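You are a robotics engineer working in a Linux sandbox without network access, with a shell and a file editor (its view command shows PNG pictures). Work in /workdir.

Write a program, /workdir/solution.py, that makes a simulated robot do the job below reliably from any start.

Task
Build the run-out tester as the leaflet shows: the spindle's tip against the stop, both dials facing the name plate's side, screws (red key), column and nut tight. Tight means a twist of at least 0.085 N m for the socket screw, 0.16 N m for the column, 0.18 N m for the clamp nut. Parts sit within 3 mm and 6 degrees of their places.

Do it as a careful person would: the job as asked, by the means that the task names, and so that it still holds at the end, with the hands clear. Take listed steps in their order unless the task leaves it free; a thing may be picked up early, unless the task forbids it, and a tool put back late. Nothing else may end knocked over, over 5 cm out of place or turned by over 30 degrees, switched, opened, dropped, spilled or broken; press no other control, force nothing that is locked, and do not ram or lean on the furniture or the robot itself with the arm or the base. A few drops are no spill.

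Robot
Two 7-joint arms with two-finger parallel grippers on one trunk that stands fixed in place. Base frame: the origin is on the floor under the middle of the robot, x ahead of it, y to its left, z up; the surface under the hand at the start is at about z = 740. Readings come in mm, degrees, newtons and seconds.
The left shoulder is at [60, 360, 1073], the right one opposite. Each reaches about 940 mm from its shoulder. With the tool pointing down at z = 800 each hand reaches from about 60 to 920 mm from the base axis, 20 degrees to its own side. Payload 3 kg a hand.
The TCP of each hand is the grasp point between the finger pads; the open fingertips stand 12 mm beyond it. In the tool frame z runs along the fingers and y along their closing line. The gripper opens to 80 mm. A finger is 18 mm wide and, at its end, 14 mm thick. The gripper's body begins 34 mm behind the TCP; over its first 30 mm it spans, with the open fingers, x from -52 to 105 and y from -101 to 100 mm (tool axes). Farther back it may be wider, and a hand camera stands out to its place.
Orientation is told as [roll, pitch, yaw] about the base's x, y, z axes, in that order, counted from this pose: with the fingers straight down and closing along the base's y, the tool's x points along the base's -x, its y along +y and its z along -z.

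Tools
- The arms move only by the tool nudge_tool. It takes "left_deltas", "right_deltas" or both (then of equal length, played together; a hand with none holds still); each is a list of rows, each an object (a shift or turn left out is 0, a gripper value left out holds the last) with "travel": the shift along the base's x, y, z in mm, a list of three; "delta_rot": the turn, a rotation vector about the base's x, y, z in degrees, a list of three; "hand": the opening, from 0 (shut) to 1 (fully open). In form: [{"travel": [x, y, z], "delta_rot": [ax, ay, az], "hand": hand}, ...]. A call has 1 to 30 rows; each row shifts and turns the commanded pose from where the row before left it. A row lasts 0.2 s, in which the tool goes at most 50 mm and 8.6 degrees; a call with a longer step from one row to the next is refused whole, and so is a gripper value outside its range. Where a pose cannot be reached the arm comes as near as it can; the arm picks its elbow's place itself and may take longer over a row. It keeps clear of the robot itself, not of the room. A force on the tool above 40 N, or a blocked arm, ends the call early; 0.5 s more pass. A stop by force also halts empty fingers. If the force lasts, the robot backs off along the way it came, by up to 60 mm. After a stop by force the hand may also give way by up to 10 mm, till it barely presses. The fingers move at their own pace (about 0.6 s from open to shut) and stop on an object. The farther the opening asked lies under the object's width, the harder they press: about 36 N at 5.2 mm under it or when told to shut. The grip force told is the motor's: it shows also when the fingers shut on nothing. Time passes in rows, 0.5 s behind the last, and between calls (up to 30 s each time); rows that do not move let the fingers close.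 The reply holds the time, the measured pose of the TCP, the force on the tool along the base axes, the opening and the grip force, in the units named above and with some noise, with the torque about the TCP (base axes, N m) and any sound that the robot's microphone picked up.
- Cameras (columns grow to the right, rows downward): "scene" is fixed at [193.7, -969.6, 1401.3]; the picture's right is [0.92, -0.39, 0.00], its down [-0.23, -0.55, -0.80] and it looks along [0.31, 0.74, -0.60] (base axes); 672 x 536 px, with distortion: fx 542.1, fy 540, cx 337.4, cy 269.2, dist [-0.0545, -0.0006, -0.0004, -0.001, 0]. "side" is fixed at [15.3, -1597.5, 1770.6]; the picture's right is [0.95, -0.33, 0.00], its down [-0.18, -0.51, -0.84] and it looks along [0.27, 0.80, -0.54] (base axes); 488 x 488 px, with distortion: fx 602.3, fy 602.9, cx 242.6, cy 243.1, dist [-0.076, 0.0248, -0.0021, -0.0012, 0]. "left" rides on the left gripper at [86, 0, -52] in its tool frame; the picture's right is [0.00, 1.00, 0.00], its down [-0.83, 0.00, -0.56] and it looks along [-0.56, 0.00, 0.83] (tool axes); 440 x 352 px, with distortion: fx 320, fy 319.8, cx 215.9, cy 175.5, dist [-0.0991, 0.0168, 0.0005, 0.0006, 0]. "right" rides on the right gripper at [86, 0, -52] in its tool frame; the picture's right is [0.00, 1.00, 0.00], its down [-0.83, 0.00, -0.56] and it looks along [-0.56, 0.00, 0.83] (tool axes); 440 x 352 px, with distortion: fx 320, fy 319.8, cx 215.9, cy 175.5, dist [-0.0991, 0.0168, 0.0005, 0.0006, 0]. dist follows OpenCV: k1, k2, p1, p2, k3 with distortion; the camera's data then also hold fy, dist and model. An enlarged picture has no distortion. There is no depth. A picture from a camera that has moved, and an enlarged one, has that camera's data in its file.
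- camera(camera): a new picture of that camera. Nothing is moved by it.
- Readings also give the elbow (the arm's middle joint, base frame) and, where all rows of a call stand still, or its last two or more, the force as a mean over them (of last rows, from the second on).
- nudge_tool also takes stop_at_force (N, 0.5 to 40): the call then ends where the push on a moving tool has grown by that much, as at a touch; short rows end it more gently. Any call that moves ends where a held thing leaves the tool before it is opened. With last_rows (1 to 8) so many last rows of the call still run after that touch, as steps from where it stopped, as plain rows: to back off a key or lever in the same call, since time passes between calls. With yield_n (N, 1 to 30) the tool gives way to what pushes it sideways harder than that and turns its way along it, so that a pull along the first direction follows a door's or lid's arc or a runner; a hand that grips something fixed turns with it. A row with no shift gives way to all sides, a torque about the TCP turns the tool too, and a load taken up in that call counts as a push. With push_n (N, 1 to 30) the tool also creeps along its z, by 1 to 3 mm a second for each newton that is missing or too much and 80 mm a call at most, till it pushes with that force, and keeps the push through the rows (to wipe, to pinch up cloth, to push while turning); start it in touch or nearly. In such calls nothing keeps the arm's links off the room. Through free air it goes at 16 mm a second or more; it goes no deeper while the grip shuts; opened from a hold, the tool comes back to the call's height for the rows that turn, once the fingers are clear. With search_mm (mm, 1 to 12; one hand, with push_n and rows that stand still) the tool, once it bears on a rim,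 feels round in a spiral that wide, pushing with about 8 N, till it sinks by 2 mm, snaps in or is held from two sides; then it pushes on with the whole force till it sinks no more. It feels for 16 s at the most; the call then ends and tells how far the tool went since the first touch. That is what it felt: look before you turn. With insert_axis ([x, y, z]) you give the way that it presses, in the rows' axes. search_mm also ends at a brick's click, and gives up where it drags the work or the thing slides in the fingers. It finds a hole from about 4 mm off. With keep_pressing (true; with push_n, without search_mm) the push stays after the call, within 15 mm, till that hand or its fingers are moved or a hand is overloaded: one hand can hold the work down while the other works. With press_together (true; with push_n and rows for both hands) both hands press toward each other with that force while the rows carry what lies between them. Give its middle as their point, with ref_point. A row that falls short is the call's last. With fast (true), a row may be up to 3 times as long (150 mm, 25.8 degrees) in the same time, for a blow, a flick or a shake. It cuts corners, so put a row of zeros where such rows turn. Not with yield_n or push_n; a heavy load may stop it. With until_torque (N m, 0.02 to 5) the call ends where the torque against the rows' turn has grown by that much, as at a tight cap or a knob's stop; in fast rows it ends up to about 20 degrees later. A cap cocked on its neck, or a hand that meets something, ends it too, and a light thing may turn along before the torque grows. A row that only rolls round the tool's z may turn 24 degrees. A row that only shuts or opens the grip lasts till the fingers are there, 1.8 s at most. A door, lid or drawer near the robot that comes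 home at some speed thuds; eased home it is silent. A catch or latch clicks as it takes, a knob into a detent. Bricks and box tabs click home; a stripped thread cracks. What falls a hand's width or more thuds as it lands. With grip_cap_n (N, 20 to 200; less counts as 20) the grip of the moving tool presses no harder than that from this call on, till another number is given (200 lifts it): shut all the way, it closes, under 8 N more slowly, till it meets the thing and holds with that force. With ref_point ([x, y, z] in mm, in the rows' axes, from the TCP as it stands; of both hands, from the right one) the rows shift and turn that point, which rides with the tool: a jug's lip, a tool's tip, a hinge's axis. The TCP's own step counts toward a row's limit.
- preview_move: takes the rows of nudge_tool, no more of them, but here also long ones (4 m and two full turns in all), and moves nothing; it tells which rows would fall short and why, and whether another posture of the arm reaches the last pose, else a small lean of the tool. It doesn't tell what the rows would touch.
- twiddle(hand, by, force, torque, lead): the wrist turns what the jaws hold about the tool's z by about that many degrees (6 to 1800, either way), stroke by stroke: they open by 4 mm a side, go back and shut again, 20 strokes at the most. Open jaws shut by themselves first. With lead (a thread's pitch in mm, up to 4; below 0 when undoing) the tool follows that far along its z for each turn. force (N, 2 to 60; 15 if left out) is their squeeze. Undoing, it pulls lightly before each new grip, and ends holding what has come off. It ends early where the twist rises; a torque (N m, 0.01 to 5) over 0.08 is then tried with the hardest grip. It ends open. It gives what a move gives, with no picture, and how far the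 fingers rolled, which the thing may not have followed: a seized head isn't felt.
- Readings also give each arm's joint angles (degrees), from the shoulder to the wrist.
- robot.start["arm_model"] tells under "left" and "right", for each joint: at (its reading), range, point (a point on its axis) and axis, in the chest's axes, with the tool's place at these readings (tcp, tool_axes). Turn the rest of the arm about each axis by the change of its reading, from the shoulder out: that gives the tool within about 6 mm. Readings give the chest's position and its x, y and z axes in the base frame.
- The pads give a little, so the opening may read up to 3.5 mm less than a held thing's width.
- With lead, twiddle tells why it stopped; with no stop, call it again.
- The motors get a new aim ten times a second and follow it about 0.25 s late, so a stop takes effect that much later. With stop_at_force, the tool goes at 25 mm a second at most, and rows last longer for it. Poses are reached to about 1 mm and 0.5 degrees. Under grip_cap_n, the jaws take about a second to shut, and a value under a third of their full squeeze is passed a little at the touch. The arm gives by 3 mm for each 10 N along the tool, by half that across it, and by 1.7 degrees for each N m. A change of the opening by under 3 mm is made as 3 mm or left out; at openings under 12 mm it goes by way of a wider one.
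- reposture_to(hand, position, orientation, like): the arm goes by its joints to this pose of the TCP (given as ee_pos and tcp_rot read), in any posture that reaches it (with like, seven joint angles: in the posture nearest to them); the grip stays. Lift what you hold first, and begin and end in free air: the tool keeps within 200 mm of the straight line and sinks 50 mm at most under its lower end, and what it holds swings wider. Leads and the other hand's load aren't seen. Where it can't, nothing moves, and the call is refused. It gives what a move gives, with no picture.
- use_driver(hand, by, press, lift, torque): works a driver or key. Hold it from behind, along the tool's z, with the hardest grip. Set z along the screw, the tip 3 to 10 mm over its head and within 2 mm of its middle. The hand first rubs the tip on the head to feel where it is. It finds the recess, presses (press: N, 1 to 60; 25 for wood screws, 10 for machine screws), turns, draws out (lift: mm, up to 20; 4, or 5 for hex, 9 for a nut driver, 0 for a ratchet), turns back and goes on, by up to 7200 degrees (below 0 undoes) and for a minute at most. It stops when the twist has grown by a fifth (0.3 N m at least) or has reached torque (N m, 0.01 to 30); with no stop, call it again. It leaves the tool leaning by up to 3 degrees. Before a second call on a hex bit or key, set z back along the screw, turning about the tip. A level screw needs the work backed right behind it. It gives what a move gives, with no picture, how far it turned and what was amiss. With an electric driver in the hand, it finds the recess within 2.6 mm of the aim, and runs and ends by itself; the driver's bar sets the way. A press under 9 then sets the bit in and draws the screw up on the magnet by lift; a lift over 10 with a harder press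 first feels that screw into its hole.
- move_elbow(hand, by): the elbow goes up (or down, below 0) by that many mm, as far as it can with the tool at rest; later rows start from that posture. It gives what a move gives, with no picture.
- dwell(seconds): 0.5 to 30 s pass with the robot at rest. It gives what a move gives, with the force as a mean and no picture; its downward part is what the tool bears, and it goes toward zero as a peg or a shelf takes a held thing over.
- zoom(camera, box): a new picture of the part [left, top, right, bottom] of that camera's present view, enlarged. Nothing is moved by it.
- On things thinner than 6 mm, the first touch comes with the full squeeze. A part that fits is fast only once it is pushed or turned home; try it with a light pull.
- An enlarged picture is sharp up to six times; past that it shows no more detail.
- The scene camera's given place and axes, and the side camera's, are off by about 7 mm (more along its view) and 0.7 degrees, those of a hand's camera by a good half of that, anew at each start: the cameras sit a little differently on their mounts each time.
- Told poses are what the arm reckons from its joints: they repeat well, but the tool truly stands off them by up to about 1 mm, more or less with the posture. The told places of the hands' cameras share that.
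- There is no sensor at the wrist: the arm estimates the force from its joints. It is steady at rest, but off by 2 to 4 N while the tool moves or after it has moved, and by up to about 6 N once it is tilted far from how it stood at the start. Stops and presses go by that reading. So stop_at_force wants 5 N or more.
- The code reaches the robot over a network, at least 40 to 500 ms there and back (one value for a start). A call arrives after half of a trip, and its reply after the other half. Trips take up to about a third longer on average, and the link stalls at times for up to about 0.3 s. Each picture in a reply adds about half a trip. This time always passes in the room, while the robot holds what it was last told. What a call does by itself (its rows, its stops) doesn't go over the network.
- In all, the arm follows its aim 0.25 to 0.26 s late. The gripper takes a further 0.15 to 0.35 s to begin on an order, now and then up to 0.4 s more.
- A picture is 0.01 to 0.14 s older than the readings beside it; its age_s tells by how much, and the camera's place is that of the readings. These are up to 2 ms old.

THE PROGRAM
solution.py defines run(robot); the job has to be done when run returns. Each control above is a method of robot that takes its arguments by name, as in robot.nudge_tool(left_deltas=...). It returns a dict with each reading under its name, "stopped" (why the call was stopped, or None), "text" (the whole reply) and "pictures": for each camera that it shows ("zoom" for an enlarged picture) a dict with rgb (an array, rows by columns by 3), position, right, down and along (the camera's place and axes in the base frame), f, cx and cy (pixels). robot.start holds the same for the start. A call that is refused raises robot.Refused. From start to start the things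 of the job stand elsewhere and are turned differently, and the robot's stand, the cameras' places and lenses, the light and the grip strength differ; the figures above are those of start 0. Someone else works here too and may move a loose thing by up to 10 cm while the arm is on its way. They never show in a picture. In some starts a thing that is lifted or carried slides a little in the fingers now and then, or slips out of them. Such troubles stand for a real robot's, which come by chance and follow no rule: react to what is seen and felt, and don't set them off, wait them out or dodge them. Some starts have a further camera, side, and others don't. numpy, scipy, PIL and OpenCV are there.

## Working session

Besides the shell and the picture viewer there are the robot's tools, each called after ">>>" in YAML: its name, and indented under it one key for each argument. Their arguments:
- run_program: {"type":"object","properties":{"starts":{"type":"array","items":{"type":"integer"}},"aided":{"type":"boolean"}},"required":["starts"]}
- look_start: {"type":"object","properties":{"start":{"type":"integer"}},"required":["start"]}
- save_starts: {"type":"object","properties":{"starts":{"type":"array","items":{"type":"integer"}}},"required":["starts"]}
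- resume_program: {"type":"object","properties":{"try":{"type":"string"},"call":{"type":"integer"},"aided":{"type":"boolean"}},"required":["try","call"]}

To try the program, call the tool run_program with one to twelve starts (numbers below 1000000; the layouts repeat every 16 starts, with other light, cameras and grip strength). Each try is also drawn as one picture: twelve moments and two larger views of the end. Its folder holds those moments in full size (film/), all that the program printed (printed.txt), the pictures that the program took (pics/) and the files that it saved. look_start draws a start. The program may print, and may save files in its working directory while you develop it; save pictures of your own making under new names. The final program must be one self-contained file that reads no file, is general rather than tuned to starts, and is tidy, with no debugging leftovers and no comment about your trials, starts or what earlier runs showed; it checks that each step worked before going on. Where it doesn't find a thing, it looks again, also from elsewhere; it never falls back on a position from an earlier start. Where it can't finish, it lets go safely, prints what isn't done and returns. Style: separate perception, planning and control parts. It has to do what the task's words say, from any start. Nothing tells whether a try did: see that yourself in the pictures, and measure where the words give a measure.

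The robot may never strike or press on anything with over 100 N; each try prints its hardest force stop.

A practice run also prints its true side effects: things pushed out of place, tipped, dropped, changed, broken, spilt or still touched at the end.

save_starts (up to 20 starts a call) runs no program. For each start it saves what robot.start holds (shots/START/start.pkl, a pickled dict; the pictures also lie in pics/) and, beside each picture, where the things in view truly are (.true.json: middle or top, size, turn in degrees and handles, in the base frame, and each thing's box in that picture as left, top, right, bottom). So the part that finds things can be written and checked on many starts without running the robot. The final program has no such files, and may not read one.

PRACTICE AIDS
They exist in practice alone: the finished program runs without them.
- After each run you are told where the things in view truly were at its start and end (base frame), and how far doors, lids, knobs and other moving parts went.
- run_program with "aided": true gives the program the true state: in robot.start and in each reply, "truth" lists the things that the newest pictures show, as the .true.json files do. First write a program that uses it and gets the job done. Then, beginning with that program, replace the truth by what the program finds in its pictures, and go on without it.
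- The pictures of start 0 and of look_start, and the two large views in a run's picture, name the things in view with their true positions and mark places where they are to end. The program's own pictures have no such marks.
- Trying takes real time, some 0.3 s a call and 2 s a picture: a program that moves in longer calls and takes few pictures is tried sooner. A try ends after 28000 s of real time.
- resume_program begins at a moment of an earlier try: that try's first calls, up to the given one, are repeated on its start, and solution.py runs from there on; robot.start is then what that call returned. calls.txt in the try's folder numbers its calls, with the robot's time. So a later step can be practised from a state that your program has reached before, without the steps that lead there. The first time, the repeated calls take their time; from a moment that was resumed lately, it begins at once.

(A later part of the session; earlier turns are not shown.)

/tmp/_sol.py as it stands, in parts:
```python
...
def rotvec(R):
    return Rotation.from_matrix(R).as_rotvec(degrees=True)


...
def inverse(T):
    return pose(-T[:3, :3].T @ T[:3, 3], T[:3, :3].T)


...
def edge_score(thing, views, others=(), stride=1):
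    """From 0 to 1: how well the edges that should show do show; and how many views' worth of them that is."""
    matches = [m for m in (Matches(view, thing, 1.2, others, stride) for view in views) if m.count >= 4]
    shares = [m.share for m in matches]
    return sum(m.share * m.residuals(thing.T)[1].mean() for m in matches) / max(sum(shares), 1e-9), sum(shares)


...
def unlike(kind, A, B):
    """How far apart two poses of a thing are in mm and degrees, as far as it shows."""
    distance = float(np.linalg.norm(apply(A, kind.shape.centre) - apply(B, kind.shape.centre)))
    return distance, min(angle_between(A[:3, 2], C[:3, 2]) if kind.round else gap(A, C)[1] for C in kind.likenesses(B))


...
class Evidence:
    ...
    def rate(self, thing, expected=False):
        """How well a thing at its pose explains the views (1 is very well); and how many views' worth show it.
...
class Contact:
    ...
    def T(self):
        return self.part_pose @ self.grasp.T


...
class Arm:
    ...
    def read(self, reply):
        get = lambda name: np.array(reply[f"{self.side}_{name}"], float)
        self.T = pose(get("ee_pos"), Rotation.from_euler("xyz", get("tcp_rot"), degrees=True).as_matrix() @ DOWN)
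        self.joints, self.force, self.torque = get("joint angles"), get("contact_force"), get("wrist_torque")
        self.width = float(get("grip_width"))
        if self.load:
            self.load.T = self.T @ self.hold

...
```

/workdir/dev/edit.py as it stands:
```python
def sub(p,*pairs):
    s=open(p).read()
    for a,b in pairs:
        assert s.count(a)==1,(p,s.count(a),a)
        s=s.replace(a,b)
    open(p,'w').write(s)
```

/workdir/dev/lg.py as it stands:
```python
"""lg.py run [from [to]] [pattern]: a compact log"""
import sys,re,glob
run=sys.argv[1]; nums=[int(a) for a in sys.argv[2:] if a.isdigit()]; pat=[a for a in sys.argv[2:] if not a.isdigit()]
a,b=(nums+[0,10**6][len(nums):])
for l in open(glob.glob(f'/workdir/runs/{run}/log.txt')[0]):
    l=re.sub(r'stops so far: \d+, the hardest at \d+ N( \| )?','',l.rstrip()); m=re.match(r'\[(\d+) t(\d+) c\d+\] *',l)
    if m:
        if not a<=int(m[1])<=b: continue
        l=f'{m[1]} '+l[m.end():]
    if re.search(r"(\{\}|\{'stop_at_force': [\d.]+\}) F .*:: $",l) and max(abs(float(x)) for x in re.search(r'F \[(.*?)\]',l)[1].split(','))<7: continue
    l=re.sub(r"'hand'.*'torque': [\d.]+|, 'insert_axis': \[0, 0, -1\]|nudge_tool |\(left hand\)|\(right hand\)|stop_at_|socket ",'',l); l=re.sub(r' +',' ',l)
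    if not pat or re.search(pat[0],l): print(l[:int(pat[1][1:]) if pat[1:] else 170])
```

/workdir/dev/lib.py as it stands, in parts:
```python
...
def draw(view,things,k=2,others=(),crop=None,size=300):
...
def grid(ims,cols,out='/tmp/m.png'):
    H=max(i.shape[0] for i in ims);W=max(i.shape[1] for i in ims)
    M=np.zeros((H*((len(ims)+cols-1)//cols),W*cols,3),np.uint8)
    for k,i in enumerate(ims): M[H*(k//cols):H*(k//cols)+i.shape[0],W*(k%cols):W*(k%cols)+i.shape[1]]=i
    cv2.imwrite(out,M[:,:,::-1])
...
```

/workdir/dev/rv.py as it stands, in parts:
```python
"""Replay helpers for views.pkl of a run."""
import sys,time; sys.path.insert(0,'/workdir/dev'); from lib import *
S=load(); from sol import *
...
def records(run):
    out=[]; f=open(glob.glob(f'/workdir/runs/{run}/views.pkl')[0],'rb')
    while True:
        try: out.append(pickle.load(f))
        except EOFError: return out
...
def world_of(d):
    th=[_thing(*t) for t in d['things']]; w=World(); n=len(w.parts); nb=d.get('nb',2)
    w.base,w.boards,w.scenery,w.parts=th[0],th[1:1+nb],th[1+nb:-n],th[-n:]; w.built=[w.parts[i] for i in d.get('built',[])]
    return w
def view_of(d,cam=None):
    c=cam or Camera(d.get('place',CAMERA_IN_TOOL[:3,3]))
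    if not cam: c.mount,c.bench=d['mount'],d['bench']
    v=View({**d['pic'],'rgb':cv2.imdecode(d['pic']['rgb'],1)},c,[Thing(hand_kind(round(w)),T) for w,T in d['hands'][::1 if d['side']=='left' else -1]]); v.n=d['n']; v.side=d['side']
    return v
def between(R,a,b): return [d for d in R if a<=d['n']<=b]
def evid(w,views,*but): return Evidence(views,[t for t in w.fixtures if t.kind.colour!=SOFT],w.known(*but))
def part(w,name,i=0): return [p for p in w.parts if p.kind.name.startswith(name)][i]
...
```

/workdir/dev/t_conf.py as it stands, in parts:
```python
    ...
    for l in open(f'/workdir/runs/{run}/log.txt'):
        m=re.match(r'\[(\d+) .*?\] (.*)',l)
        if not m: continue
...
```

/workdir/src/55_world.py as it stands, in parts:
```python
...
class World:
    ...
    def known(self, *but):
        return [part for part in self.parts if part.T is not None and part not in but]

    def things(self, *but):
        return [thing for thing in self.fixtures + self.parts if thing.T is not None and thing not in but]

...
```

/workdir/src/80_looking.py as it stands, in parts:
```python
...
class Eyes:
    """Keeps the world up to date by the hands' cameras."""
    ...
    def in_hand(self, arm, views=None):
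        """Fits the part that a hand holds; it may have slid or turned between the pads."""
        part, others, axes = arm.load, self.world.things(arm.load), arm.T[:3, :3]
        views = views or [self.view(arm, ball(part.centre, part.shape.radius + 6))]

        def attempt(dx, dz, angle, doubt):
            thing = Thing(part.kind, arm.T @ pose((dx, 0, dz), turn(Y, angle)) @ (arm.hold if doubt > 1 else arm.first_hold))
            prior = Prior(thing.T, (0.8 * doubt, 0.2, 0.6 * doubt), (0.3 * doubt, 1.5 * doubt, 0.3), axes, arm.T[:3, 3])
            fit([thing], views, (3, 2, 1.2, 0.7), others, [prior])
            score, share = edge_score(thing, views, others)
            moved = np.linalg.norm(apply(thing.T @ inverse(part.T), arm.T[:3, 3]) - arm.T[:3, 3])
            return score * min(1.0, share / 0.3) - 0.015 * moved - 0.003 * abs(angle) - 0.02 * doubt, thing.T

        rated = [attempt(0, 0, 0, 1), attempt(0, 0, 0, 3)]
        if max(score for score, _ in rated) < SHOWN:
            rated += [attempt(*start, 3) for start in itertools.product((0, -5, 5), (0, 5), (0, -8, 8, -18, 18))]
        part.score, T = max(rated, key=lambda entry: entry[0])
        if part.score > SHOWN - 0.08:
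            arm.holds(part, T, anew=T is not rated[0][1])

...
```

```bash
cd /workdir && python dev/lg.py 041_start99 285 420 . x170 | grep -v "refit\|offset\|move_elbow\|key_stroke" | cut -c1-170 | head -70
```

```text
285 enter True (0, 0) z774.5 q7 -192.8 [-0.3 0. -2.3] F [-0.4 1.1 0.9]
289 0.171 [-0.08 0.07 -0.19] 48 tip [ -1. 0.5 107.2]
291 enter True (0, 0) z773.5 q7 -193.3 [ 0.1 0. -2.3] F [-0.1 -0.5 -1.2]
295 0.166 [ 0.04 -0.04 -1.05] 48 tip [ -1.1 0.3 107.2]
297 enter True (0, 0) z772.2 q7 -194.1 [-0.1 0.3 -1.9] F [-1.9 -0.3 2.8]
304 ! height_over the screw is not on its thread
304 ! finish the screw is not on its thread
308 shows screw False 0.26
308 shows screw False 0.27
308 shows screw True 0.74
308 ===== finish screw 23min
313 in_hand 0.46 [-0.0, -0.2, 0.2] [-0. 0.4 -0.2]
314 0.165 [ 0.04 0.06 -6.03] 9 tip [ -0.3 -0.1 107.4]
316 0.167 [-0.03 -0.13 -3.04] 9 tip [ -0.6 0.1 107.4]
316 found [433.1 -88.4 771.8] [ 0.6 -0.3 -4.5]
318 r 11 {'force': 6.0} F [-0.7, -0.9, 1.1] Tz -0.01 w 14.3 z 884.4 yaw -12 :: stopped in row 3 : FORCE;
318 felt [ -2.8 0.1 111.3] [-0.7 -0.9 1.1]
320 0.156 [ 0.17 -0.11 0.99] 9 tip [ -2.2 0.5 111.3]
322 enter True (0, 0) z772.3 q7 -150.8 [-0.7 0.1 -3.1] F [-1. -0.4 -0.6]
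329 height 0.99 0.39
329 ===== finish screw 25min
335 in_hand 0.47 [2.1, 0.0, 2.4] [ -1.6 -19. 0.1]
335 pass_on None
349 confirm key False 0.47 None [535.1, -49.2, 795.5] z[-0.0, 0.0, 1.0] yaw-77
360 confirm key True 0.70 None [601.2, -37.8, 751.8] z[0.01, 1.0, 0.01] yaw-1
360 plan key 7.3 r w5 o17 lean10 c1.1 G[0.0, -6.0, 70.0] | l w15 o27 lean0 c0.0 G[0.0, 0.0, 108.0] | HO lean52 [540. -90. 860.]
364 sight 0.66 [-0.3 0.3 0.4] 1.0
367 gripped w 3.9 missed [-0.1 -0.4 0.2] F [-1.2 -0.2 -0.8]
369 in_hand 0.52 [-0.9, -0.2, 1.0] [ 1. -9.6 -0.4]
374 in_hand 0.60 [0.2, 0.0, 0.2] [-0. -1.2 -0. ]
374 ! finish the key has slid in the fingers
378 shows screw True 0.67
378 ===== finish screw 30min
378 pass_on 9.1 r w5 o12 lean0 c0.0 G[-0.0, -8.0, 69.0] | l w15 o27 lean15 c2.0 G[2.0, 0.0, 114.0] | HO lean48 [ 480. -180. 860.]
382 in_hand 0.54 [-0.5, 0.1, -0.1] [-0. 0.2 0.1]
385 ! alarm the key is not where it was
385 ! sight the key is not where it was
385 ! finish the key is not where it was
385 pass_on 8.7 r w5 o12 lean48 c0.0 G[-0.0, -8.0, 69.0] | l w15 o27 lean15 c2.0 G[2.0, 0.0, 112.0] | HO lean48 [ 480. -180. 860.]
389 in_hand 0.55 [0.1, -0.0, -0.0] [ 0. 0.2 -0. ]
392 alarm waived key
392 sight -0.38 [0. 0. 0.] 0.0
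394 l 6 {'force': 10.0} F [0.7, 1.2, -0.4] Tz -0.01 w 22.3 z 894.1 yaw 2 :: stopped in row 6 : FORCE;
395 ! close_in the key was missed
402 r 8 {'force': 6.0} F [0.3, -1.0, -1.3] Tz -0.1 w 3.8 z 760.6 yaw 138 :: stopped in row 7 : FORCE;
408 shows screw True 0.63
408 ===== finish screw 32min
413 confirm key True 0.85 None [555.3, -98.7, 749.0] z[-0.74, 0.67, -0.02] yaw48
413 plan key 7.0 r w5 o17 lean1 c1.0 G[0.0, -6.0, 70.0] | l w15 o27 lean0 c0.0 G[0.0, 0.0, 108.0] | HO lean52 [540. -90. 860.]
417 sight 0.80 [-0.8 0. 0.7] 0.8
420 gripped w 3.9 missed [ 0. -0.4 0.6] F [-0.7 -1. 0.2]
```

```bash
cd /workdir && python dev/rv.py 041_start98:480:483:key 041_start99:382:385:key 041_start111:485:488:key 041_start111:509:512:key 041_start111:572:572:key; grep -n "^\[\(48[89]\|49[0-3]\|51[2-7]\) " runs/041_start111/log.txt | cut -c1-220; sed -n 489,494p runs/041_start111/calls.txt | cut -c1-300
```

```text
205:[488 t736 c141] sight 0.36 [ 0.4 -0.4  0.1] 2.1
206:[493 t743 c141]   ! close_in the key was missed
207:[493 t743 c141]   ! finish the key was missed
217:[512 t784 c143] sight 0.45 [-0.1  0.1 -0.2] 1.0
218:[517 t791 c143]   ! close_in the key was missed
219:[517 t791 c143]   ! finish the key was missed
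220:[517 t791 c143] pass_on 4.9 r w5 o12 lean67 c0.0 G[4.0, 1.0, 71.0] | l w15 o27 lean0 c0.6 G[0.0, 0.0, 108.0] | HO lean68 [540. 180. 860.]
489 737.1 s nudge_tool
490 738.9 s nudge_tool
491 740.1 s nudge_tool
492 741.3 s nudge_tool
493 742.7 s nudge_tool
494 749.4 s nudge_tool
```

View /tmp/m.png

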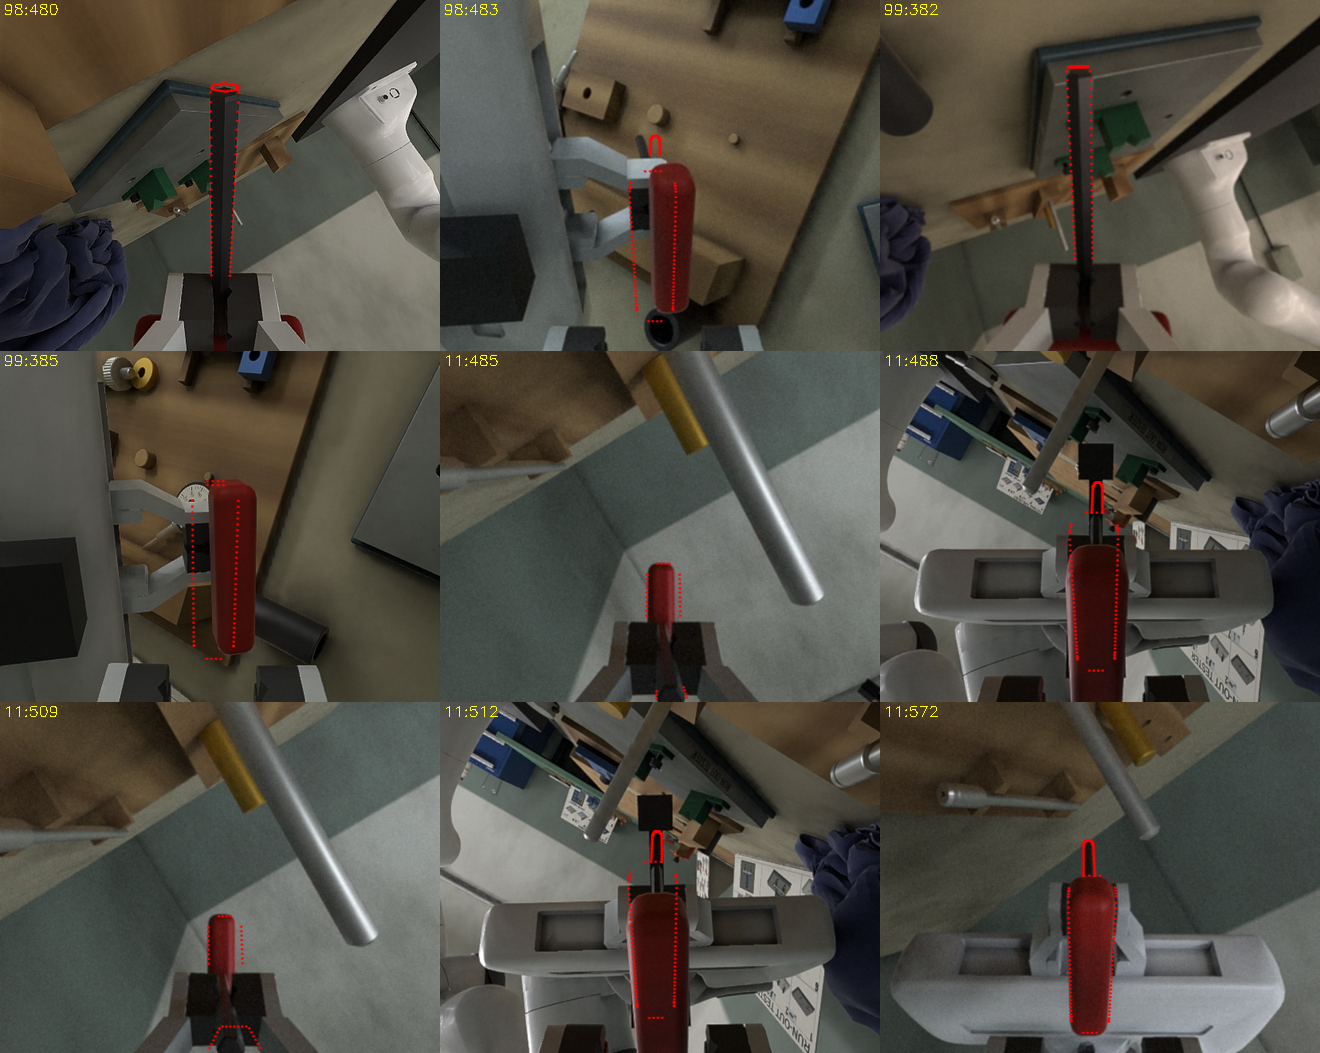

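```bash
cd /workdir && cat src/60_grasps.py
```

```text
# ======================================================================================
# Planning: how a part is taken, handed over and put in
# ======================================================================================

STAND_OFF = 45.0            # the straight way into and out of a grasp
FINGER_GAPS = ((6.0, 0.0), (3.5, 0.5), (2.0, 1.3))      # between each open finger and the part, with its cost
PAD_SPOTS = ((0, 3, 0.0), (0, 6, 0.2), (0, 8, 0.6), (0, 9.5, 1.2), (4.5, 7.5, 1.0), (-4.5, 7.5, 1.0))
HAND_OVER_COST = 3.5
AWKWARD = 7.0               # the cost of laying a part aside above which rougher grasps are weighed too
LIFT = 2.0                  # a part that is laid down is planned that far over the floor, and then felt down
HOVER = 10.0                # how far a part hangs over the first touch while it is looked at


def along_axis(width, *stations):
    """Pinches across a round part, for (place on its axis, cost) pairs."""
    return [((0, 0, z), Y, width, cost) for z, cost in stations]


# Where a part can be pinched: (point, closing line, width, cost).
PINCHES = {
    VEE: [((0, -2, 19), X, 14, 0), ((0, -26, 4.7), X, 14, 1.2), ((0, 0, 24), Y, 30, 0.4), ((0, -11.5, 5), Y, 53, 1.5),
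          ((0, 10, 17), Z, 34, 1.2), ((0, -10, 17), Z, 34, 1.2), ((0, -28, 4.7), Z, 9.4, 1.5)],
    SCREW: along_axis(9.9, (19, 0), (20, 0.3)) + along_axis(5.7, (5, 0.2), (3, 0.4)) + [((0, 0, 11), Z, 22, 1.5)],
    KEY: [((0, 0, KEY_HANDLE), Y, 15, 0), ((0, 0, 70), Y, 5.2, 2), ((0, 0, 70), X, 5.2, 2)],
    ROD: along_axis(8, (86, 0), (70, 0.2), (50, 0.3)),
    STOP: along_axis(12, (41, 0), (28, 0.3)) + along_axis(8, (4, 1)),
    SPINDLE: along_axis(8, *((z, abs(z - 78) / 50) for z in range(36, 101, 8))) + along_axis(11.8, (127, 0.8)),
    COLUMN: along_axis(18, (62, 0), (66, 0.3), (70, 1), (48, 0.1), (35, 0), (24, 0)) + along_axis(28.6, (6, 1))
    + along_axis(7.6, (84, 2.5)),
    SLEEVE: along_axis(28, (42, 0), (45, 0.3), (25, 0), (11, 0.2)) + [((0, 0, 25), Z, 50, 1.2)],
    ARM: [((0, y, 6), X, 32, abs(y + 30) / 40) for y in (-48, -34, -17, 0)]
    + [((x, -70, 6), Y, 20, 1.5) for x in (-27, 27)] + [((0, y, 6), Z, 12, 1) for y in (-70, -48, -17)],
    WASHER: along_axis(28, (4, 0)) + [((8, 0, 4), Z, 8, 0.6)],
    NUT: along_axis(32.4, (12.5, 0), (15, 0.3)) + along_axis(20, (2.5, 1)) + [((0, 0, 10), Z, 20, 0.8)],
    DIAL: [((0, 0, z), Y, 18.2, 0) for z in (2, 9)] + [((0, 0, 0), turn(Y, a) @ X, 41, 0.3 + abs(a) / 60) for a in (0, 25, -25, 50, -50)]
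    + [((0, 0, -37), turn(Z, a) @ X, 8, 0.9) for a in range(0, 180, 15)],
}


@dataclass(eq=False)
class Grasp:
    """A way to hold a part: T is the tool's pose in the part's frame, spot how far out on the pads the part is.

    The grasps of a family differ only in the way of approach."""
    T: np.ndarray
    width: float
    cost: float
    rough: bool = False
    spot: float = 0.0
    family: tuple = ()

    @property
    def coaxial(self):
        return self.T[2, 2] < -0.9985 and np.hypot(*self.T[:2, 3]) < 2.5


@lru_cache(maxsize=None)
def grasps(kind):
    """The grasps that a kind's pinches allow, from all sides."""
    found = []
    for point, closing, width, cost in PINCHES[kind]:
        angles = range(0, 360, 15) if not kind.round or point[0] else (0,) if closing is Z else range(0, 181, 15)
        for angle, side in itertools.product(angles, (1, -1)):
            approach = turn(closing, angle) @ frame(closing, -Z)[:, 0]
            R = frame(approach, np.cross(side * closing, approach))
            found += [Grasp(pose(point - R @ (x, 0, z), R), width, cost + extra + 0.15 * (angle % 90 != 0),
                            spot=z, family=(point, width, x, z)) for x, z, extra in PAD_SPOTS]
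    return found


def rough_grasps(part, square, heights):
    """Grasps from above in which the part may turn as the jaws shut: good enough to lift it out of a corner.

    Their yaws count from square; the fingertips go down to these shares of the part's height."""
    found, skin, radius = [], apply(part.T, part.shape.skin), part.shape.radius
    bulk = apply(part.T, part.shape.spots[0].mean(0))
    offsets = np.arange(-radius - 3, radius + 4, 1.5 if radius < 15 else 6)
    for yaw, pitch, offset, height in itertools.product(range(0, 360, 15), (0, 15, -15, 30, -30), offsets, heights):
        R = tool_rotation(square + yaw, pitch)
        T = pose(part.centre + offset * unit(R[:, 0] * (1, 1, 0)), R)
        T[2, 3] += skin[:, 2].min() + 0.5 + height * np.ptp(skin[:, 2]) - apply(T, hand_shape(10).corners)[:, 2].min()
        between = apply(inverse(T), skin)
        between = between[(np.abs(between[:, 0]) < 9.5) & (between[:, 2] < 12.5)]
        inner = between[(np.abs(between[:, 0]) < 7.5) & (between[:, 2] < 9.5)]
        if len(inner) and np.ptp(inner[:, 0]) > 4 and np.ptp(between[:, 1]) < 62:
            width = np.ptp(between[:, 1])
            wedge = np.clip(width - np.ptp(inner[:, 1]) - 1, 0, 4)
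            T = T @ pose(Y * (between[:, 1].min() + between[:, 1].max()) / 2)
            lever = np.linalg.norm((T[:3, 3] - bulk)[:2])
            found.append(Grasp(inverse(part.T) @ T, np.ceil(width), 1 + (3 * lever + width) / radius + 2 * height + wedge, True))
    return found


@lru_cache(maxsize=None)
def way_is_free(kind, grasp, finger_gap):
    """Whether the open fingers get in and out past the part itself, and only the pads touch it when they shut."""
    skin, hand = apply(inverse(grasp.T), kind.shape.skin), hand_shape(grasp.width + 2 * finger_gap)
    return (grasp.rough or hand_shape(grasp.width + 2).distance(skin).min() > 0.3) and \
        all(hand.distance(skin + d * Z).min() > 0.6 * min(finger_gap, 3.5) for d in (0, 8, 18, 30, STAND_OFF))


def same_poses(kind, T, step=15):
    """The poses that a part cannot tell from T; those of a round part include the ones with a level y axis."""
    if not kind.round:
        return kind.likenesses(T)
    level = lambda P: pose(P[:3, 3], frame(P[:3, 2], Z if abs(P[2, 2]) < 0.99 else X))
    return [level(P) @ spin(Z, angle) for P in kind.likenesses(T) for angle in range(0, 360, step)]


@dataclass(eq=False)
class Contact:
    """An arm's tool at a part, with the opening at which it comes or goes and its posture."""
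    arm: object
    grasp: Grasp
    part_pose: np.ndarray
    opening: float
    posture: np.ndarray
    cost: float

    @property
    def T(self):
        return self.part_pose @ self.grasp.T


@dataclass
class Plan:
    """Take, give and receive (None without a hand-over), and put."""
    cost: float
    take: Contact
    put: Contact
    give: Contact = None
    receive: Contact = None


@dataclass
class Push:
    """An arm's shut fingers come in, and then go by run_up to the tool pose T."""
    cost: float
    arm: object
    posture: np.ndarray
    T: np.ndarray
    run_up: np.ndarray

    @property
    def start(self):
        return shifted(self.T, -self.run_up)


def touching(point, way, R):
    """The tool pose, turned as R, at which the shut fingertips push on a point along a way."""
    corners = hand_shape(0).corners
    tips = corners[corners[:, 2] > 0] @ R.T
    return pose(point - tips[tips @ way > (tips @ way).max() - 0.3].mean(0), R)


@dataclass
class Strokes:
    """An arm turns a part by span degrees at a time, from a pose and posture on; helper: where the other hand is."""
    cost: float
    arm: object
    posture: np.ndarray
    start: np.ndarray
    span: float
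    helper: Push


def shunning(shunned, arm, T):
    """The cost of trying again what has failed."""
    return sum(5.0 for other, S in shunned if other is arm and (np.array(gap(S, T)) < (12, 25)).all())


class Site:
    """The ways in which the hands can get at a part in any of some poses. They are worked out when asked for.

    With entry, the part is let down that far into its place, and the camera should see the mouth at a slant.
    A grasp by which the part is held already has turned out a little off its plan, and may be that much tighter."""

    def __init__(self, kind, ways, poses, things, entry=None, shunned=(), held=False):
        self.kind, self.poses, self.entry, self.shunned, self.held = kind, poses, entry, shunned, held
        self.rise = 20 if entry is None else entry + HOVER
        self.room = Room([thing for thing in things if thing.kind.colour != SOFT])
        self.soft = Room([thing for thing in things if thing.kind.colour == SOFT])
        downward = -np.array(poses)[:, 2, :3] @ np.array([grasp.T[:3, 2] for grasp in ways]).T
        lean = np.degrees(np.arccos(np.clip(downward.T, -1, 1)))
        bounds = np.where(lean < 66, (0.5 if entry is None else 1.6) * (lean / 30) ** 2, np.inf)
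        if entry is not None:
            self.mouths = np.array([kind.shape.foot(P) for P in poses]) + entry * Z
            cameras = np.array([(grasp.T @ CAMERA_IN_TOOL)[:, 3] for grasp in ways])
            eyes = np.einsum("pij,wj->wpi", np.array(poses)[:, :3], cameras) + self.rise * Z
            slant = np.degrees(np.arcsin(unit(eyes - self.mouths)[..., 2]))
            bounds += (np.maximum(40 - slant, 0) / 14) ** 2 + (np.maximum(slant - 65, 0) / 10) ** 2
        self.bounds = dict(zip(ways, bounds))
        self.least = {grasp: bounds.min() for grasp, bounds in self.bounds.items()}
        self.fit = lru_cache(maxsize=None)(self.fit)
        self.best = lru_cache(maxsize=None)(self.best)

    def fit(self, grasp, p):
        """The cost of the tightness round a grasp at the pose number p, and the best opening there."""
        T, slack = self.poses[p] @ grasp.T, 1.5 * self.held
        best = np.inf, None
        for finger_gap, cost in FINGER_GAPS:
            hand = hand_shape(grasp.width + 2 * finger_gap)
            there = self.room.around(hand, T, 1.5) if cost < best[0] else -np.inf
            if there > -0.5 - slack and (self.held or way_is_free(self.kind, grasp, finger_gap)):
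                free = 5.0
                for step in [shifted(T, Z * z) for z in (4, 15, *range(30, int(self.rise), 20))] + \
                            [backed(T, d) for d in (12, 25, STAND_OFF)]:
                    free = min(free, self.room.around(hand, step, 5)) if free > 0.5 - slack else free
                if free > 0.5 - slack:
                    cost += 0.12 * (5 - free) ** 2 + (self.soft.items != [] and self.soft.around(hand, T, 1) < 0)
                    best = min(best, (cost + 0.7 * (1.5 - there) * (self.entry is not None), grasp.width + 2 * finger_gap))
        if best[1] and self.entry is not None and \
                self.room.hides(self.mouths[p] + 2 * Z, apply(T, CAMERA_IN_TOOL[:3, 3]) + self.rise * Z):
            return best[0] + 3, best[1]
        return best

    def best(self, grasp, arm):
        """The best contact of an arm by a grasp, or None."""
        best, bounds = None, self.bounds[grasp]
        for p in np.argsort(bounds):
            if bounds[p] + 0.15 >= (best.cost if best else np.inf):
                break
            T = self.poses[p] @ grasp.T
            cost, opening = self.fit(grasp, p)
            cost += bounds[p] + shunning(self.shunned, arm, T)
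            if cost < (best.cost if best else np.inf):
                q = self.room.posture(arm.chain, T)
                if q is not None and cost + arm.chain.strain(q) < (best.cost if best else np.inf):
                    best = Contact(arm, grasp, self.poses[p], opening, q, cost + arm.chain.strain(q))
        return best


class Planner:
    """Finds the cheapest way to bring a part to one of some poses."""

    def __init__(self, world, arms):
        self.world, self.arms = world, arms
        self.shunned = []       # pairs of an arm and a tool pose that have failed

    def plan(self, part, goals, entry, coaxial=False):
        """The best plan, or None. coaxial: the tool has to be in line with the part when it is put in."""
        takes = Site(part.kind, grasps(part.kind), same_poses(part.kind, part.T), self.world.things(part), shunned=self.shunned)
        puts = self.puts(part, goals, entry, coaxial)
        best = self.direct(takes, puts)
        if best is None or best.cost > HAND_OVER_COST + 1:
            limit = best.cost if best else np.inf
            best = self.handed(self.contacts(takes, 0.8, limit), puts, limit) or best
        return best

    def pass_on(self, arm, goals, entry, coaxial):
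        """A plan in which an arm hands the part that it holds to the other, or None."""
        held = Contact(arm, arm.grasp, arm.load.T, arm.pinch + 7, arm.joints, 0)
        return self.handed([(0, held)], self.puts(arm.load, goals, entry, coaxial), np.inf)

    def puts(self, part, goals, entry, coaxial):
        ways = [grasp for grasp in grasps(part.kind) if grasp.coaxial or not coaxial]
        return Site(part.kind, ways, goals, self.world.things(part), entry, self.shunned)

    def aside(self, part):
        """A plan to lay a part down in the open, or None."""
        kind, things = part.kind, self.world.things(part)
        places = resting_places(self.world, part, at_rest(kind, part.T[:3, :3]), LIFT)
        square = heading(min(self.world.boards, key=part.distance_to).T[:3, 0])
        exact = [replace(grasp, T=inverse(part.T) @ P @ grasp.T)
                 for P in same_poses(kind, part.T) for grasp in grasps(kind) if (P @ grasp.T)[2, 2] < -0.7]
        best = None
        for heights in ((), (0,), (0.4, 0.5, 0.6, 0.7)):
            if places and (best is None or best.cost > AWKWARD):
                ways = rough_grasps(part, square, heights) if heights else exact
                sites = [Site(kind, ways, poses, things, shunned=self.shunned) for poses in ([part.T], places) if ways]
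                best = sites and self.direct(*sites, best.cost if best else np.inf) or best
        return best

    def put(self, arm, goals, entry=None):
        """The best contact at one of some poses for the part that an arm holds, or None."""
        part, grasp = arm.load, arm.grasp
        site = goals and Site(part.kind, [grasp], goals, self.world.things(part), entry, self.shunned, held=True)
        return site.best(grasp, arm) if site else None

    def strokes(self, part, thread, helper=None):
        """The best strokes to screw a part down from above, while the other hand is at the push helper; or None."""
        things, hand, step = self.world.things(part), hand_shape(thread.opening), 7.5
        room = Room(things) if helper is None else \
            Room(things + [Thing(hand_kind(0), helper.T)], helper.arm.chain.links(helper.posture))
        arms = [arm for arm in self.arms if helper is None or arm is not helper.arm]
        needed = 2 if helper is None else 4
        tools = [pose(apply(part.T, thread.grip_height * Z), tool_rotation(-step * k)) for k in range(round(360 / step))]
        free = [all(room.around(hand, shifted(T, z * Z), 5) > needed for z in (-thread.length, 0, 15)) for T in tools]
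        options = []
        for arm, first in itertools.product(arms, range(1, len(tools))[::2]):
            way_in = helper is None or all(room.around(hand, shifted(tools[first], z * Z)) > 12 for z in (STAND_OFF, 90, 140))
            q = start = room.posture(arm.chain, tools[first]) if free[first - 1] and free[first] and way_in else None
            strain = 0.0
            for count in range(1, 17 if q is not None else 0):
                k = (first + count) % len(tools)
                q = arm.chain.trace(q, [tools[k]]) if free[k] else None
                if q is None or arm.chain.margin(q)[6] < 12:
                    break
                strain = max(strain, arm.chain.strain(q), arm.chain.strain(start))
                options.append(Strokes(strain - count * step / 40, arm, start, tools[first], count * step, helper))
        return min((option for option in options if option.span >= 40), key=lambda option: option.cost, default=None)

    def steadied_strokes(self, nut, thread, gauge_seat):
        """The best strokes for the nut while the other hand's fingertips bar the gauge arm from turning along; or None."""
        B, level = self.world.base.T, Thing(ARM, self.world.base.T @ gauge_seat.T)
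        room = Room(self.world.things(gauge_seat.part) + [level])
        touches = [touching(apply(level.T, ARM_FLANK), B[:3, 0], B[:3, :3] @ tool_rotation(yaw + half, -lean if half == 0 else lean))
                   for yaw in range(0, 91, 15) for lean in (52, 62, 72, 82) for half in (0, 180)]
        pushes = self.pushes(room, touches, B[:3, 0], 7, lambda T: 0)
        options = filter(None, (self.strokes(nut, thread, push) for push in pushes if push.cost < 5))
        return min(options, key=lambda option: option.cost + option.helper.cost, default=None)

    def spindle_push(self, seat):
        """The best push on the spindle's thick end that ends with the spindle home; or None."""
        B = self.world.base.T
        end = apply(B @ seat.T, seat.kind.shape.corners[:, 2].max() * Z)
        touches = [touching(end, -B[:3, 0], B[:3, :3] @ turn(Y, lean) @ tool_rotation(yaw)) for yaw in (0, 180) for lean in (0, 15, 30, 42)]
        return next(iter(self.pushes(Room(self.world.things(seat.part)), touches, -B[:3, 0], 9, lambda T: angle_between(T[:3, 2], -Z) / 60)), None)

    def pushes(self, room, touches, way, run_up, cost):
        """The pushes along a way that have room and are in reach, from some tool poses with their costs; the best first."""
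        found = []
        for T in touches:
            start = shifted(T, -run_up * way)
            if all(room.around(hand_shape(0), backed(start, d), 5) > 3 for d in (0, 12, 25, STAND_OFF)) and \
                    room.around(hand_shape(0), shifted(T, -2 * way), 2) > 1:
                for arm in self.arms:
                    q = room.posture(arm.chain, start)
                    if q is not None and room.posture(arm.chain, backed(start, STAND_OFF)) is not None:
                        found.append(Push(cost(T) + arm.chain.strain(q) + shunning(self.shunned, arm, T), arm, q, T, run_up * way))
        return sorted(found, key=lambda push: push.cost)

    def overreach(self, contact):
        """The cost of reaching over to the other arm's side."""
        return max(0.0, -contact.T[1, 3] * np.sign(contact.arm.chain.points[1, 1]) + 60) / 150

    def direct(self, takes, puts, limit=np.inf):
        """The best plan in which one hand takes and puts the part that costs less than limit, or None."""
        bound = lambda grasp: 1.5 * grasp.cost + takes.least[grasp] + puts.least[grasp]
        best = None
        for grasp in sorted(puts.least, key=bound):
            if bound(grasp) + 0.3 >= limit:
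                break
            for arm in self.arms:
                take = takes.best(grasp, arm)
                put = take and puts.best(grasp, arm)
                if put:
                    cost = 1.5 * grasp.cost + take.cost + put.cost + self.overreach(take)
                    if cost < limit:
                        limit, best = cost, Plan(cost, take, put)
        return best

    def contacts(self, site, weight, limit):
        """The best few contacts of each family at a site, with their costs; the grasp's own counts by weight."""
        bound = lambda grasp: weight * grasp.cost + site.least[grasp]
        found, taken = [], Counter()
        for grasp in sorted(site.least, key=bound):
            if bound(grasp) + HAND_OVER_COST >= limit:
                break
            if taken[grasp.family] < 8:
                contacts = list(filter(None, (site.best(grasp, arm) for arm in self.arms)))
                found += [(weight * grasp.cost + contact.cost + self.overreach(contact), contact) for contact in contacts]
                taken[grasp.family] += bool(contacts)
        return found

    def handed(self, takes, site, limit):
        """The best plan with a hand-over from one of the rated contacts takes that costs less than limit, or None."""
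        puts = takes and self.contacts(site, 1.2, limit - min(cost for cost, _ in takes))
        if not puts:
            return None
        turns = same_poses(site.kind, np.eye(4), 45)
        tools = np.array([[P @ put.grasp.T for P in turns] for _, put in puts])
        widths = np.array([[put.grasp.width] for _, put in puts])
        costs = np.array([[cost + a + HAND_OVER_COST for a, _ in puts] for cost, _ in takes])
        possible = np.array([tips_apart(take.grasp, tools, widths) & [[put.arm is not take.arm] for _, put in puts]
                             for _, take in takes]) & (costs < limit)[:, :, None]
        choices = np.argwhere(possible)
        best, tried = None, 0
        for t, p, k in choices[np.argsort(costs[choices[:, 0], choices[:, 1]], kind="stable")][:6000]:
            (_, take), (_, put), cost = takes[t], puts[p], costs[t, p]
            if cost + 0.3 >= limit or tried > (10 if best else 60):
                break
            tightness, opening = hands_apart(take.grasp, put.grasp, tuple(turns[k].ravel()))
            if cost + tightness < limit:
                tried += 1
                meeting = self.meeting(site, take, put, turns[k], opening)
                if meeting and cost + tightness + meeting[0].cost + meeting[1].cost < limit:
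                    limit = cost + tightness + meeting[0].cost + meeting[1].cost
                    best = Plan(limit, take, put, *meeting)
        return best

    def meeting(self, site, take, put, P, opening):
        """The two contacts of a hand-over, low over a free spot of the bench; or None."""
        room = site.room
        giver, taker = take.grasp.T[:3, 2], (P @ put.grasp.T)[:3, 2]
        across = -np.sign(take.arm.chain.points[1, 1]) * Y
        level = frame(across, -Z) @ frame(giver - taker, giver + taker).T

        def contacts(point, R):
            T = pose(point, R) @ pose(-take.grasp.T[:3, 3])
            found = []
            for arm, grasp, part_pose, width in ((take.arm, take.grasp, T, take.grasp.width + 7), (put.arm, put.grasp, T @ P, opening)):
                tool = part_pose @ grasp.T
                clear = all(each.around(hand_shape(width), backed(tool, d), 25) > 20
                            for d in (0, STAND_OFF / 2, STAND_OFF) for each in (room, site.soft))
                q = room.posture(arm.chain, tool) if clear else None
                if q is None or room.posture(arm.chain, backed(tool, STAND_OFF)) is None:
                    return None
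                found.append(Contact(arm, grasp, part_pose, width, q,
                                     0.5 * arm.chain.strain(q) + 0.4 * max(tool[2, 2] + 0.7, 0)))
            links = [contact.arm.chain.links(contact.posture) for contact in found]
            return found if Room([], links[0]).around_links(links[1]) > 10 else None

        rolls = (0, 30, -30, 60, -60) if angle_between(giver, taker) < 150 else range(0, 360, 45)
        turns = [turn(Z, yaw) @ turn(Y, roll) @ level for yaw in (0, 30, -30) for roll in rolls]
        rated = [(found[0].cost + found[1].cost, R) for R, found in ((R, contacts((480, 0, 980), R)) for R in turns) if found]
        spots = sorted(itertools.product((420, 480, 540), (-180, -90, 0, 90, 180), (860, 900, 940, 980)),
                       key=lambda p: p[2] - min(np.linalg.norm(p[:2] - self.world.base.centre[:2]), 170) + 0.1 * abs(p[1]))
        for cost, R in sorted(rated, key=lambda entry: entry[0])[:1]:
            for spot in spots:
                found = contacts(spot, R)
                if found and found[0].cost + found[1].cost < cost + 0.4:
                    return found
        return None


def tips_apart(giver, tools, widths):
    """A quick test of many tool poses on a part: whether their fingertips stay off those of a hand that holds it."""
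    T = inverse(giver.T) @ tools
    apart = T[..., 2, 2] < 0.55
    for x, side, out, z in itertools.product((-6.5, 0, 6.5), (-1, 1), (1, 12), (12, 2)):
        p = T[..., :3, 3] + x * T[..., :3, 0] + (side * (widths / 2 + out))[..., None] * T[..., :3, 1] + z * T[..., :3, 2]
        apart &= (np.abs(p[..., 0]) > 10.5) | (p[..., 2] > 13) | (np.abs(np.abs(p[..., 1]) - giver.width / 2 - 7) > 9)
    return apart


@lru_cache(maxsize=None)
def hands_apart(giver, taker, likeness):
    """The cost of the tightness between two hands on one part, and the opening for the one that takes it."""
    T = inverse(giver.T) @ np.reshape(likeness, (4, 4)) @ taker.T
    if T[2, 2] > 0.55:
        return np.inf, None
    high = shifted(np.eye(4), 2 * TABLE_Z * Z)
    for finger_gap, cost in FINGER_GAPS[:2]:
        free = 6.0
        moves = [(giver.width, taker.width + 2 * finger_gap, backed(T, d)) for d in (0, 10, 22, STAND_OFF)]
        moves += [(giver.width + 7, taker.width, shifted(T, d * Z)) for d in (0, 10, 22, STAND_OFF)]
        for giver_opening, taker_opening, P in moves:
            if free > 2.4:
                free = min(free, hand_room(round(giver_opening)).around(hand_shape(taker_opening), high @ P, 6))
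        if free > 2.4:
            return cost + 0.15 * (6 - free) ** 2, taker.width + 2 * finger_gap
    return np.inf, None


@lru_cache(maxsize=None)
def hand_room(opening):
    """The room round a hand that stands far above the bench."""
    return Room([Thing(hand_kind(opening), pose(2 * TABLE_Z * Z))])
```

```bash
cd /workdir && cat > /tmp/t6.py <<'EOF'
import sys,re; sys.path.insert(0,'/workdir/dev')
from rv import *
ims=[]
for run,g,t in (('041_start98',480,483),('041_start98',491,494),('041_start99',382,385),('041_start99',389,392),('041_start111',485,488),('041_start111',509,512),('041_start111',568,572)):
    R=records(run); dg,dt=between(R,g,g)[0],between(R,t,t)[0]
    w=world_of(dt); vg,vt=view_of(dg),view_of(dt); p=part(w,'key')
    class A: pass
    a=A(); a.load=p; a.T=vg.hands[0].T; a.hold=a.first_hold=inverse(a.T)@p.T
    def holds(part,T,anew=True): part.T=T
    a.holds=holds
    T0=p.T; o=w.things(p)
    e=Eyes(None,w,None); s0=[edge_score(p,[v],o)[0] for v in (vg,vt)]
    t0=time.time(); e.in_hand(a,[vg,vt]); 
    D=inverse(a.T)@p.T@inverse(T0)@a.T
    print(run,t,np.round(s0,2),'->',np.round([edge_score(p,[v],o)[0] for v in (vg,vt)],2),D[:3,3].round(1),rotvec(D[:3,:3]).round(1),'rate',np.round(evid(w,[vt],p).rate(p,True),2),f'{time.time()-t0:.1f}s')
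    ims.append(draw(vt,[p],1,o))
grid(ims,4)
EOF
python /tmp/t6.py
```

```text
041_start98 483 [0.65 0.07] -> [0.58 0.47] [1.7 0.  0.5] [ 0.2  8.7 -0.2] rate [0.71 0.85] 0.6s
041_start98 494 [0.49 0.05] -> [0.59 0.62] [-0.9 -0.   2.8] [-0.   2.2 -0.2] rate [0.9 1. ] 0.6s
041_start99 385 [0.53 0.04] -> [0.53 0.59] [-3.  -0.   3.7] [-1.5  3.3 -0.5] rate [0.93 1.  ] 0.6s
041_start99 392 [0.57 0.04] -> [0.53 0.58] [-2.8 -0.1  3.9] [-1.4  3.1 -0.6] rate [0.93 1.  ] 0.6s
041_start111 488 [0.47 0.19] -> [0.47 0.19] [0. 0. 0.] [-0.  0. -0.] rate [0.14 1.  ] 0.6s
041_start111 512 [0.3  0.24] -> [0.3  0.24] [-0. -0.  0.] [-0.  0.  0.] rate [0.15 1.  ] 0.7s
041_start111 572 [0.68 0.43] -> [0.67 0.56] [ 0.2 -0.2 -0.7] [ 0.  -0.4  0.2] rate [0.96 1.  ] 0.1s
```

View /tmp/m.png

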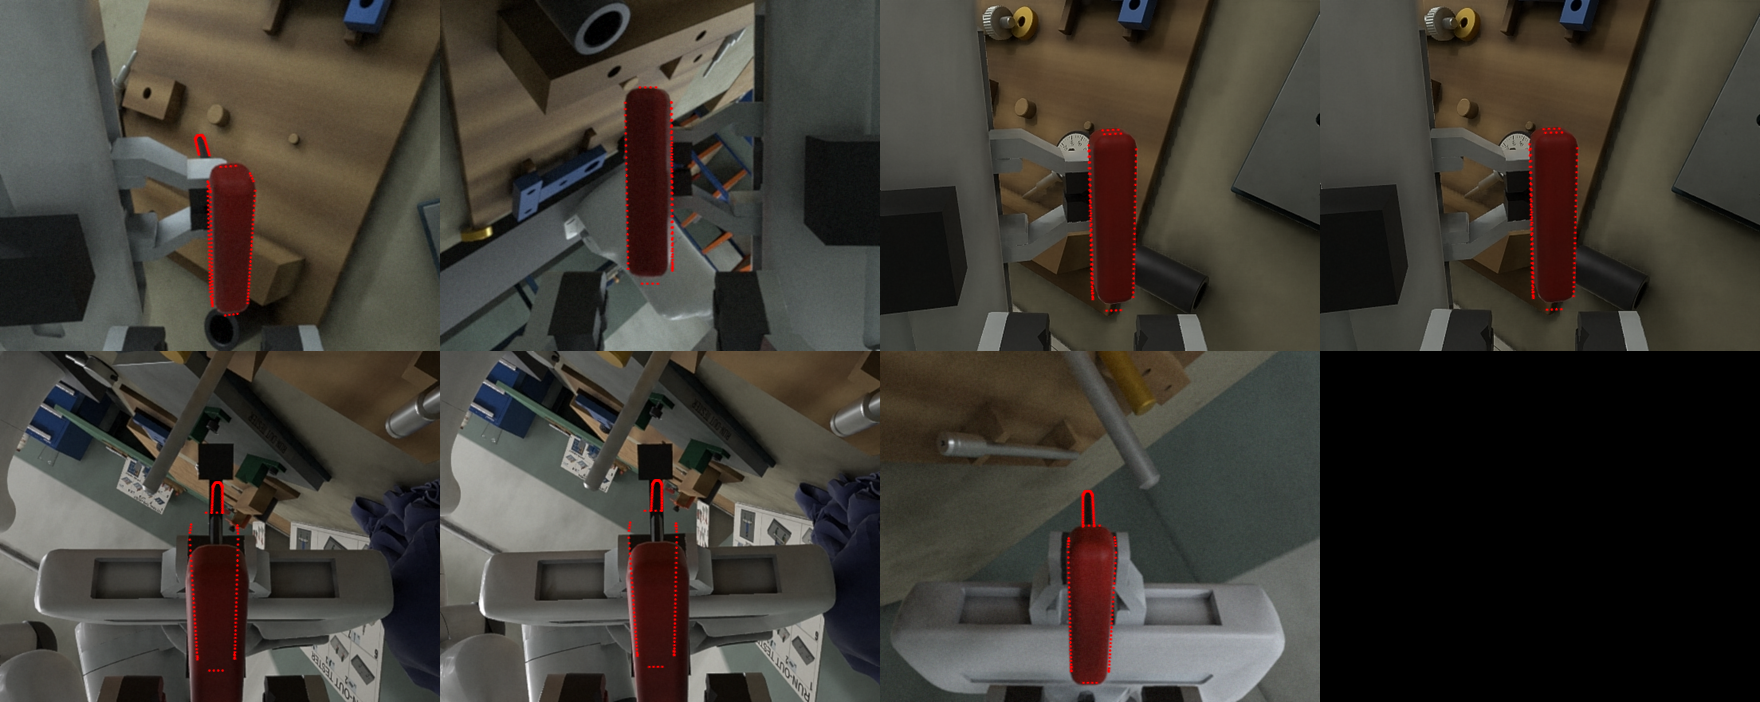

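```bash
cd /workdir && python - <<'EOF'
import sys; sys.path.insert(0,'/workdir/dev')
from edit import sub
sub('src/80_looking.py',("itertools.product((0, -5, 5), (0, 5), (0, -8, 8, -18, 18))","itertools.product((0, -5, 5), (0, 5), (0, -8, 8, -18, 18, -30, 30))"))
EOF
cat > /tmp/t7.py <<'EOF'
import sys,re; sys.path.insert(0,'/workdir/dev')
from rv import *
class A: pass
for f in sorted(glob.glob('/workdir/runs/041_*/log.txt')):
    run=f.split('/')[3]; L=open(f).read().split('\n'); R=None; last=None; name=None
    for l in L:
        m=re.match(r'\[(\d+) .*?\] (.*)',l)
        if not m: continue
        n,txt=int(m[1]),m[2].strip()
        if txt.startswith('in_hand'): last=n
        if txt.startswith(('sight','! sight')) and last and n-last<=6:
            R=R or records(run); dg,dt=between(R,last,last)[0],between(R,n,n)[0]
            if dg['side']==dt['side']: continue
            w=world_of(dt); vg,vt=view_of(dg),view_of(dt)
            p=min(w.known(),key=lambda p:np.linalg.norm(p.centre-vg.hands[0].T[:3,3]))
            a=A(); a.load=p; a.T=vg.hands[0].T; a.hold=a.first_hold=inverse(a.T)@p.T
            def holds(part,T,anew=True): part.T=T
            a.holds=holds; T0=p.T; o=w.things(p); e=Eyes(None,w,None); e.view=lambda *k: vt
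            def sight():
                try: e.sight(None,p)
                except Failure: return 'ALARM'
                return f'{p.score:.2f}/{edge_score(p,[vt],o)[0]:.2f}'
            r1=sight(); T1=p.T; p.T=T0; e.alarms=[]
            e.in_hand(a,[vg,vt]); r2=sight()
            print(run[9:],n,p.kind.name,r1,r2,np.round(unlike(p.kind,T1,p.T),1))
EOF
python /tmp/t7.py
```

```text
100 151 socket screw 0.42/0.48 0.42/0.48 [0.5 0.6]
100 215 socket screw 0.65/0.52 0.65/0.52 [0.1 0.1]
100 608 column 0.50/0.57 0.51/0.57 [0.2 0.1]
100 763 sleeve 0.70/0.71 0.70/0.70 [0.7 0.1]
100 779 sleeve 1.03/0.59 1.03/0.59 [0.1 0. ]
100 794 sleeve 1.12/0.70 1.12/0.70 [0.1 0.1]
100 1061 dial 0.83/0.47 0.94/0.54 [0.2 0.8]
100 1106 dial ALARM ALARM [0. 0.]
100 1113 dial ALARM ALARM [0. 0.]
100 1157 dial 1.06/0.61 1.08/0.62 [0.2 0.3]
101 123 socket screw 0.65/0.52 0.72/0.53 [0.3 0.1]
101 167 socket screw 0.57/0.51 0.58/0.51 [0.1 0.1]
102 124 socket screw 0.53/0.66 0.57/0.66 [0.7 1.1]
102 209 socket screw 0.53/0.63 0.55/0.63 [0.2 0.7]
102 544 column 0.78/0.50 0.78/0.50 [0.3 0.1]
102 972 dial 0.50/0.53 0.50/0.53 [0.6 0.9]
102 1018 dial 1.10/0.60 1.10/0.61 [0.1 0.1]
104 123 socket screw 0.78/0.55 0.77/0.54 [0.2 0.2]
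104 187 socket screw 0.70/0.54 0.70/0.55 [0.1 0. ]
104 499 column 0.18/0.47 0.24/0.47 [1.2 0.4]
104 944 dial 0.78/0.58 0.78/0.59 [0.4 0.3]
104 990 dial 0.61/0.59 0.63/0.63 [1.3 1.7]
109 143 socket screw 0.65/0.50 0.64/0.51 [0.2 0.2]
109 210 socket screw 0.67/0.51 0.68/0.52 [0.3 0.3]
109 543 column 0.53/0.50 0.54/0.50 [0.3 0.1]
109 934 dial 0.96/0.58 0.98/0.58 [0.3 0.1]
109 1000 dial 1.19/0.66 1.18/0.66 [0.4 0.1]
111 136 socket screw 0.65/0.55 0.65/0.56 [0.6 0.5]
111 210 socket screw 0.63/0.54 0.64/0.54 [0.3 0.3]
111 286 socket screw 0.53/0.45 0.52/0.44 [0.2 1.1]
111 488 key 0.36/0.35 0.36/0.35 [0. 0.]
111 512 key 0.45/0.35 0.45/0.35 [0. 0.]
111 524 key 0.41/0.36 0.41/0.36 [0.2 0. ]
111 572 key 1.03/0.61 1.07/0.63 [0.3 0.6]
111 795 column 0.35/0.49 0.41/0.51 [1.1 0.6]
111 1018 sleeve 1.13/0.71 1.11/0.71 [0.3 0.1]
111 1279 dial 0.63/0.58 0.61/0.58 [0.1 0.1]
111 1325 dial 1.04/0.63 1.05/0.63 [0.3 0.5]
96 124 socket screw 0.65/0.56 0.69/0.57 [0.5 0.4]
96 168 socket screw 1.04/0.64 1.06/0.64 [0.2 0.2]
96 478 column 0.70/0.55 0.64/0.54 [1.4 0.7]
96 625 sleeve 1.11/0.68 1.12/0.68 [0.1 0. ]
96 705 washer 1.25/0.73 1.05/0.57 [1.5 6.2]
96 968 dial 0.26/0.51 0.30/0.53 [0.5 0.6]
96 1014 dial 1.01/0.60 1.02/0.60 [0.2 0.2]
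97 226 socket screw 0.55/0.57 0.54/0.56 [0.1 0.2]
97 566 column 0.52/0.53 0.58/0.54 [0.7 1.3]
98 63 vee block 1.21/0.69 1.22/0.69 [0.3 0.1]
98 140 socket screw 0.88/0.68 0.87/0.69 [0.4 0.2]
98 213 socket screw 0.88/0.70 0.89/0.70 [0.7 0.3]
98 483 key ALARM 0.78/0.49 [3.3 9. ]
98 494 key ALARM 0.90/0.62 [2.7 1.9]
98 501 key ALARM 0.88/0.62 [3.  2.2]
98 718 column 0.40/0.47 0.43/0.47 [0.1 0.1]
98 1235 dial 0.87/0.56 0.88/0.56 [0.4 0.5]
98 1280 dial 0.66/0.53 0.64/0.54 [0.3 0.3]
99 167 socket screw 0.57/0.43 0.57/0.43 [0.2 0.1]
99 209 socket screw 1.16/0.74 1.19/0.74 [0.5 0.2]
99 385 key ALARM 0.97/0.63 [4.5 3.6]
99 392 key ALARM 0.99/0.62 [4.5 3.4]
99 430 key 0.55/0.41 0.55/0.41 [0.1 0.1]
99 681 column 0.31/0.46 0.35/0.47 [0.2 0.2]
99 818 sleeve 0.82/0.65 0.81/0.65 [0.1 0. ]
99 1087 dial 0.95/0.64 0.96/0.64 [0.3 0.2]
99 1133 dial 0.70/0.62 0.69/0.62 [0.2 0.1]
```

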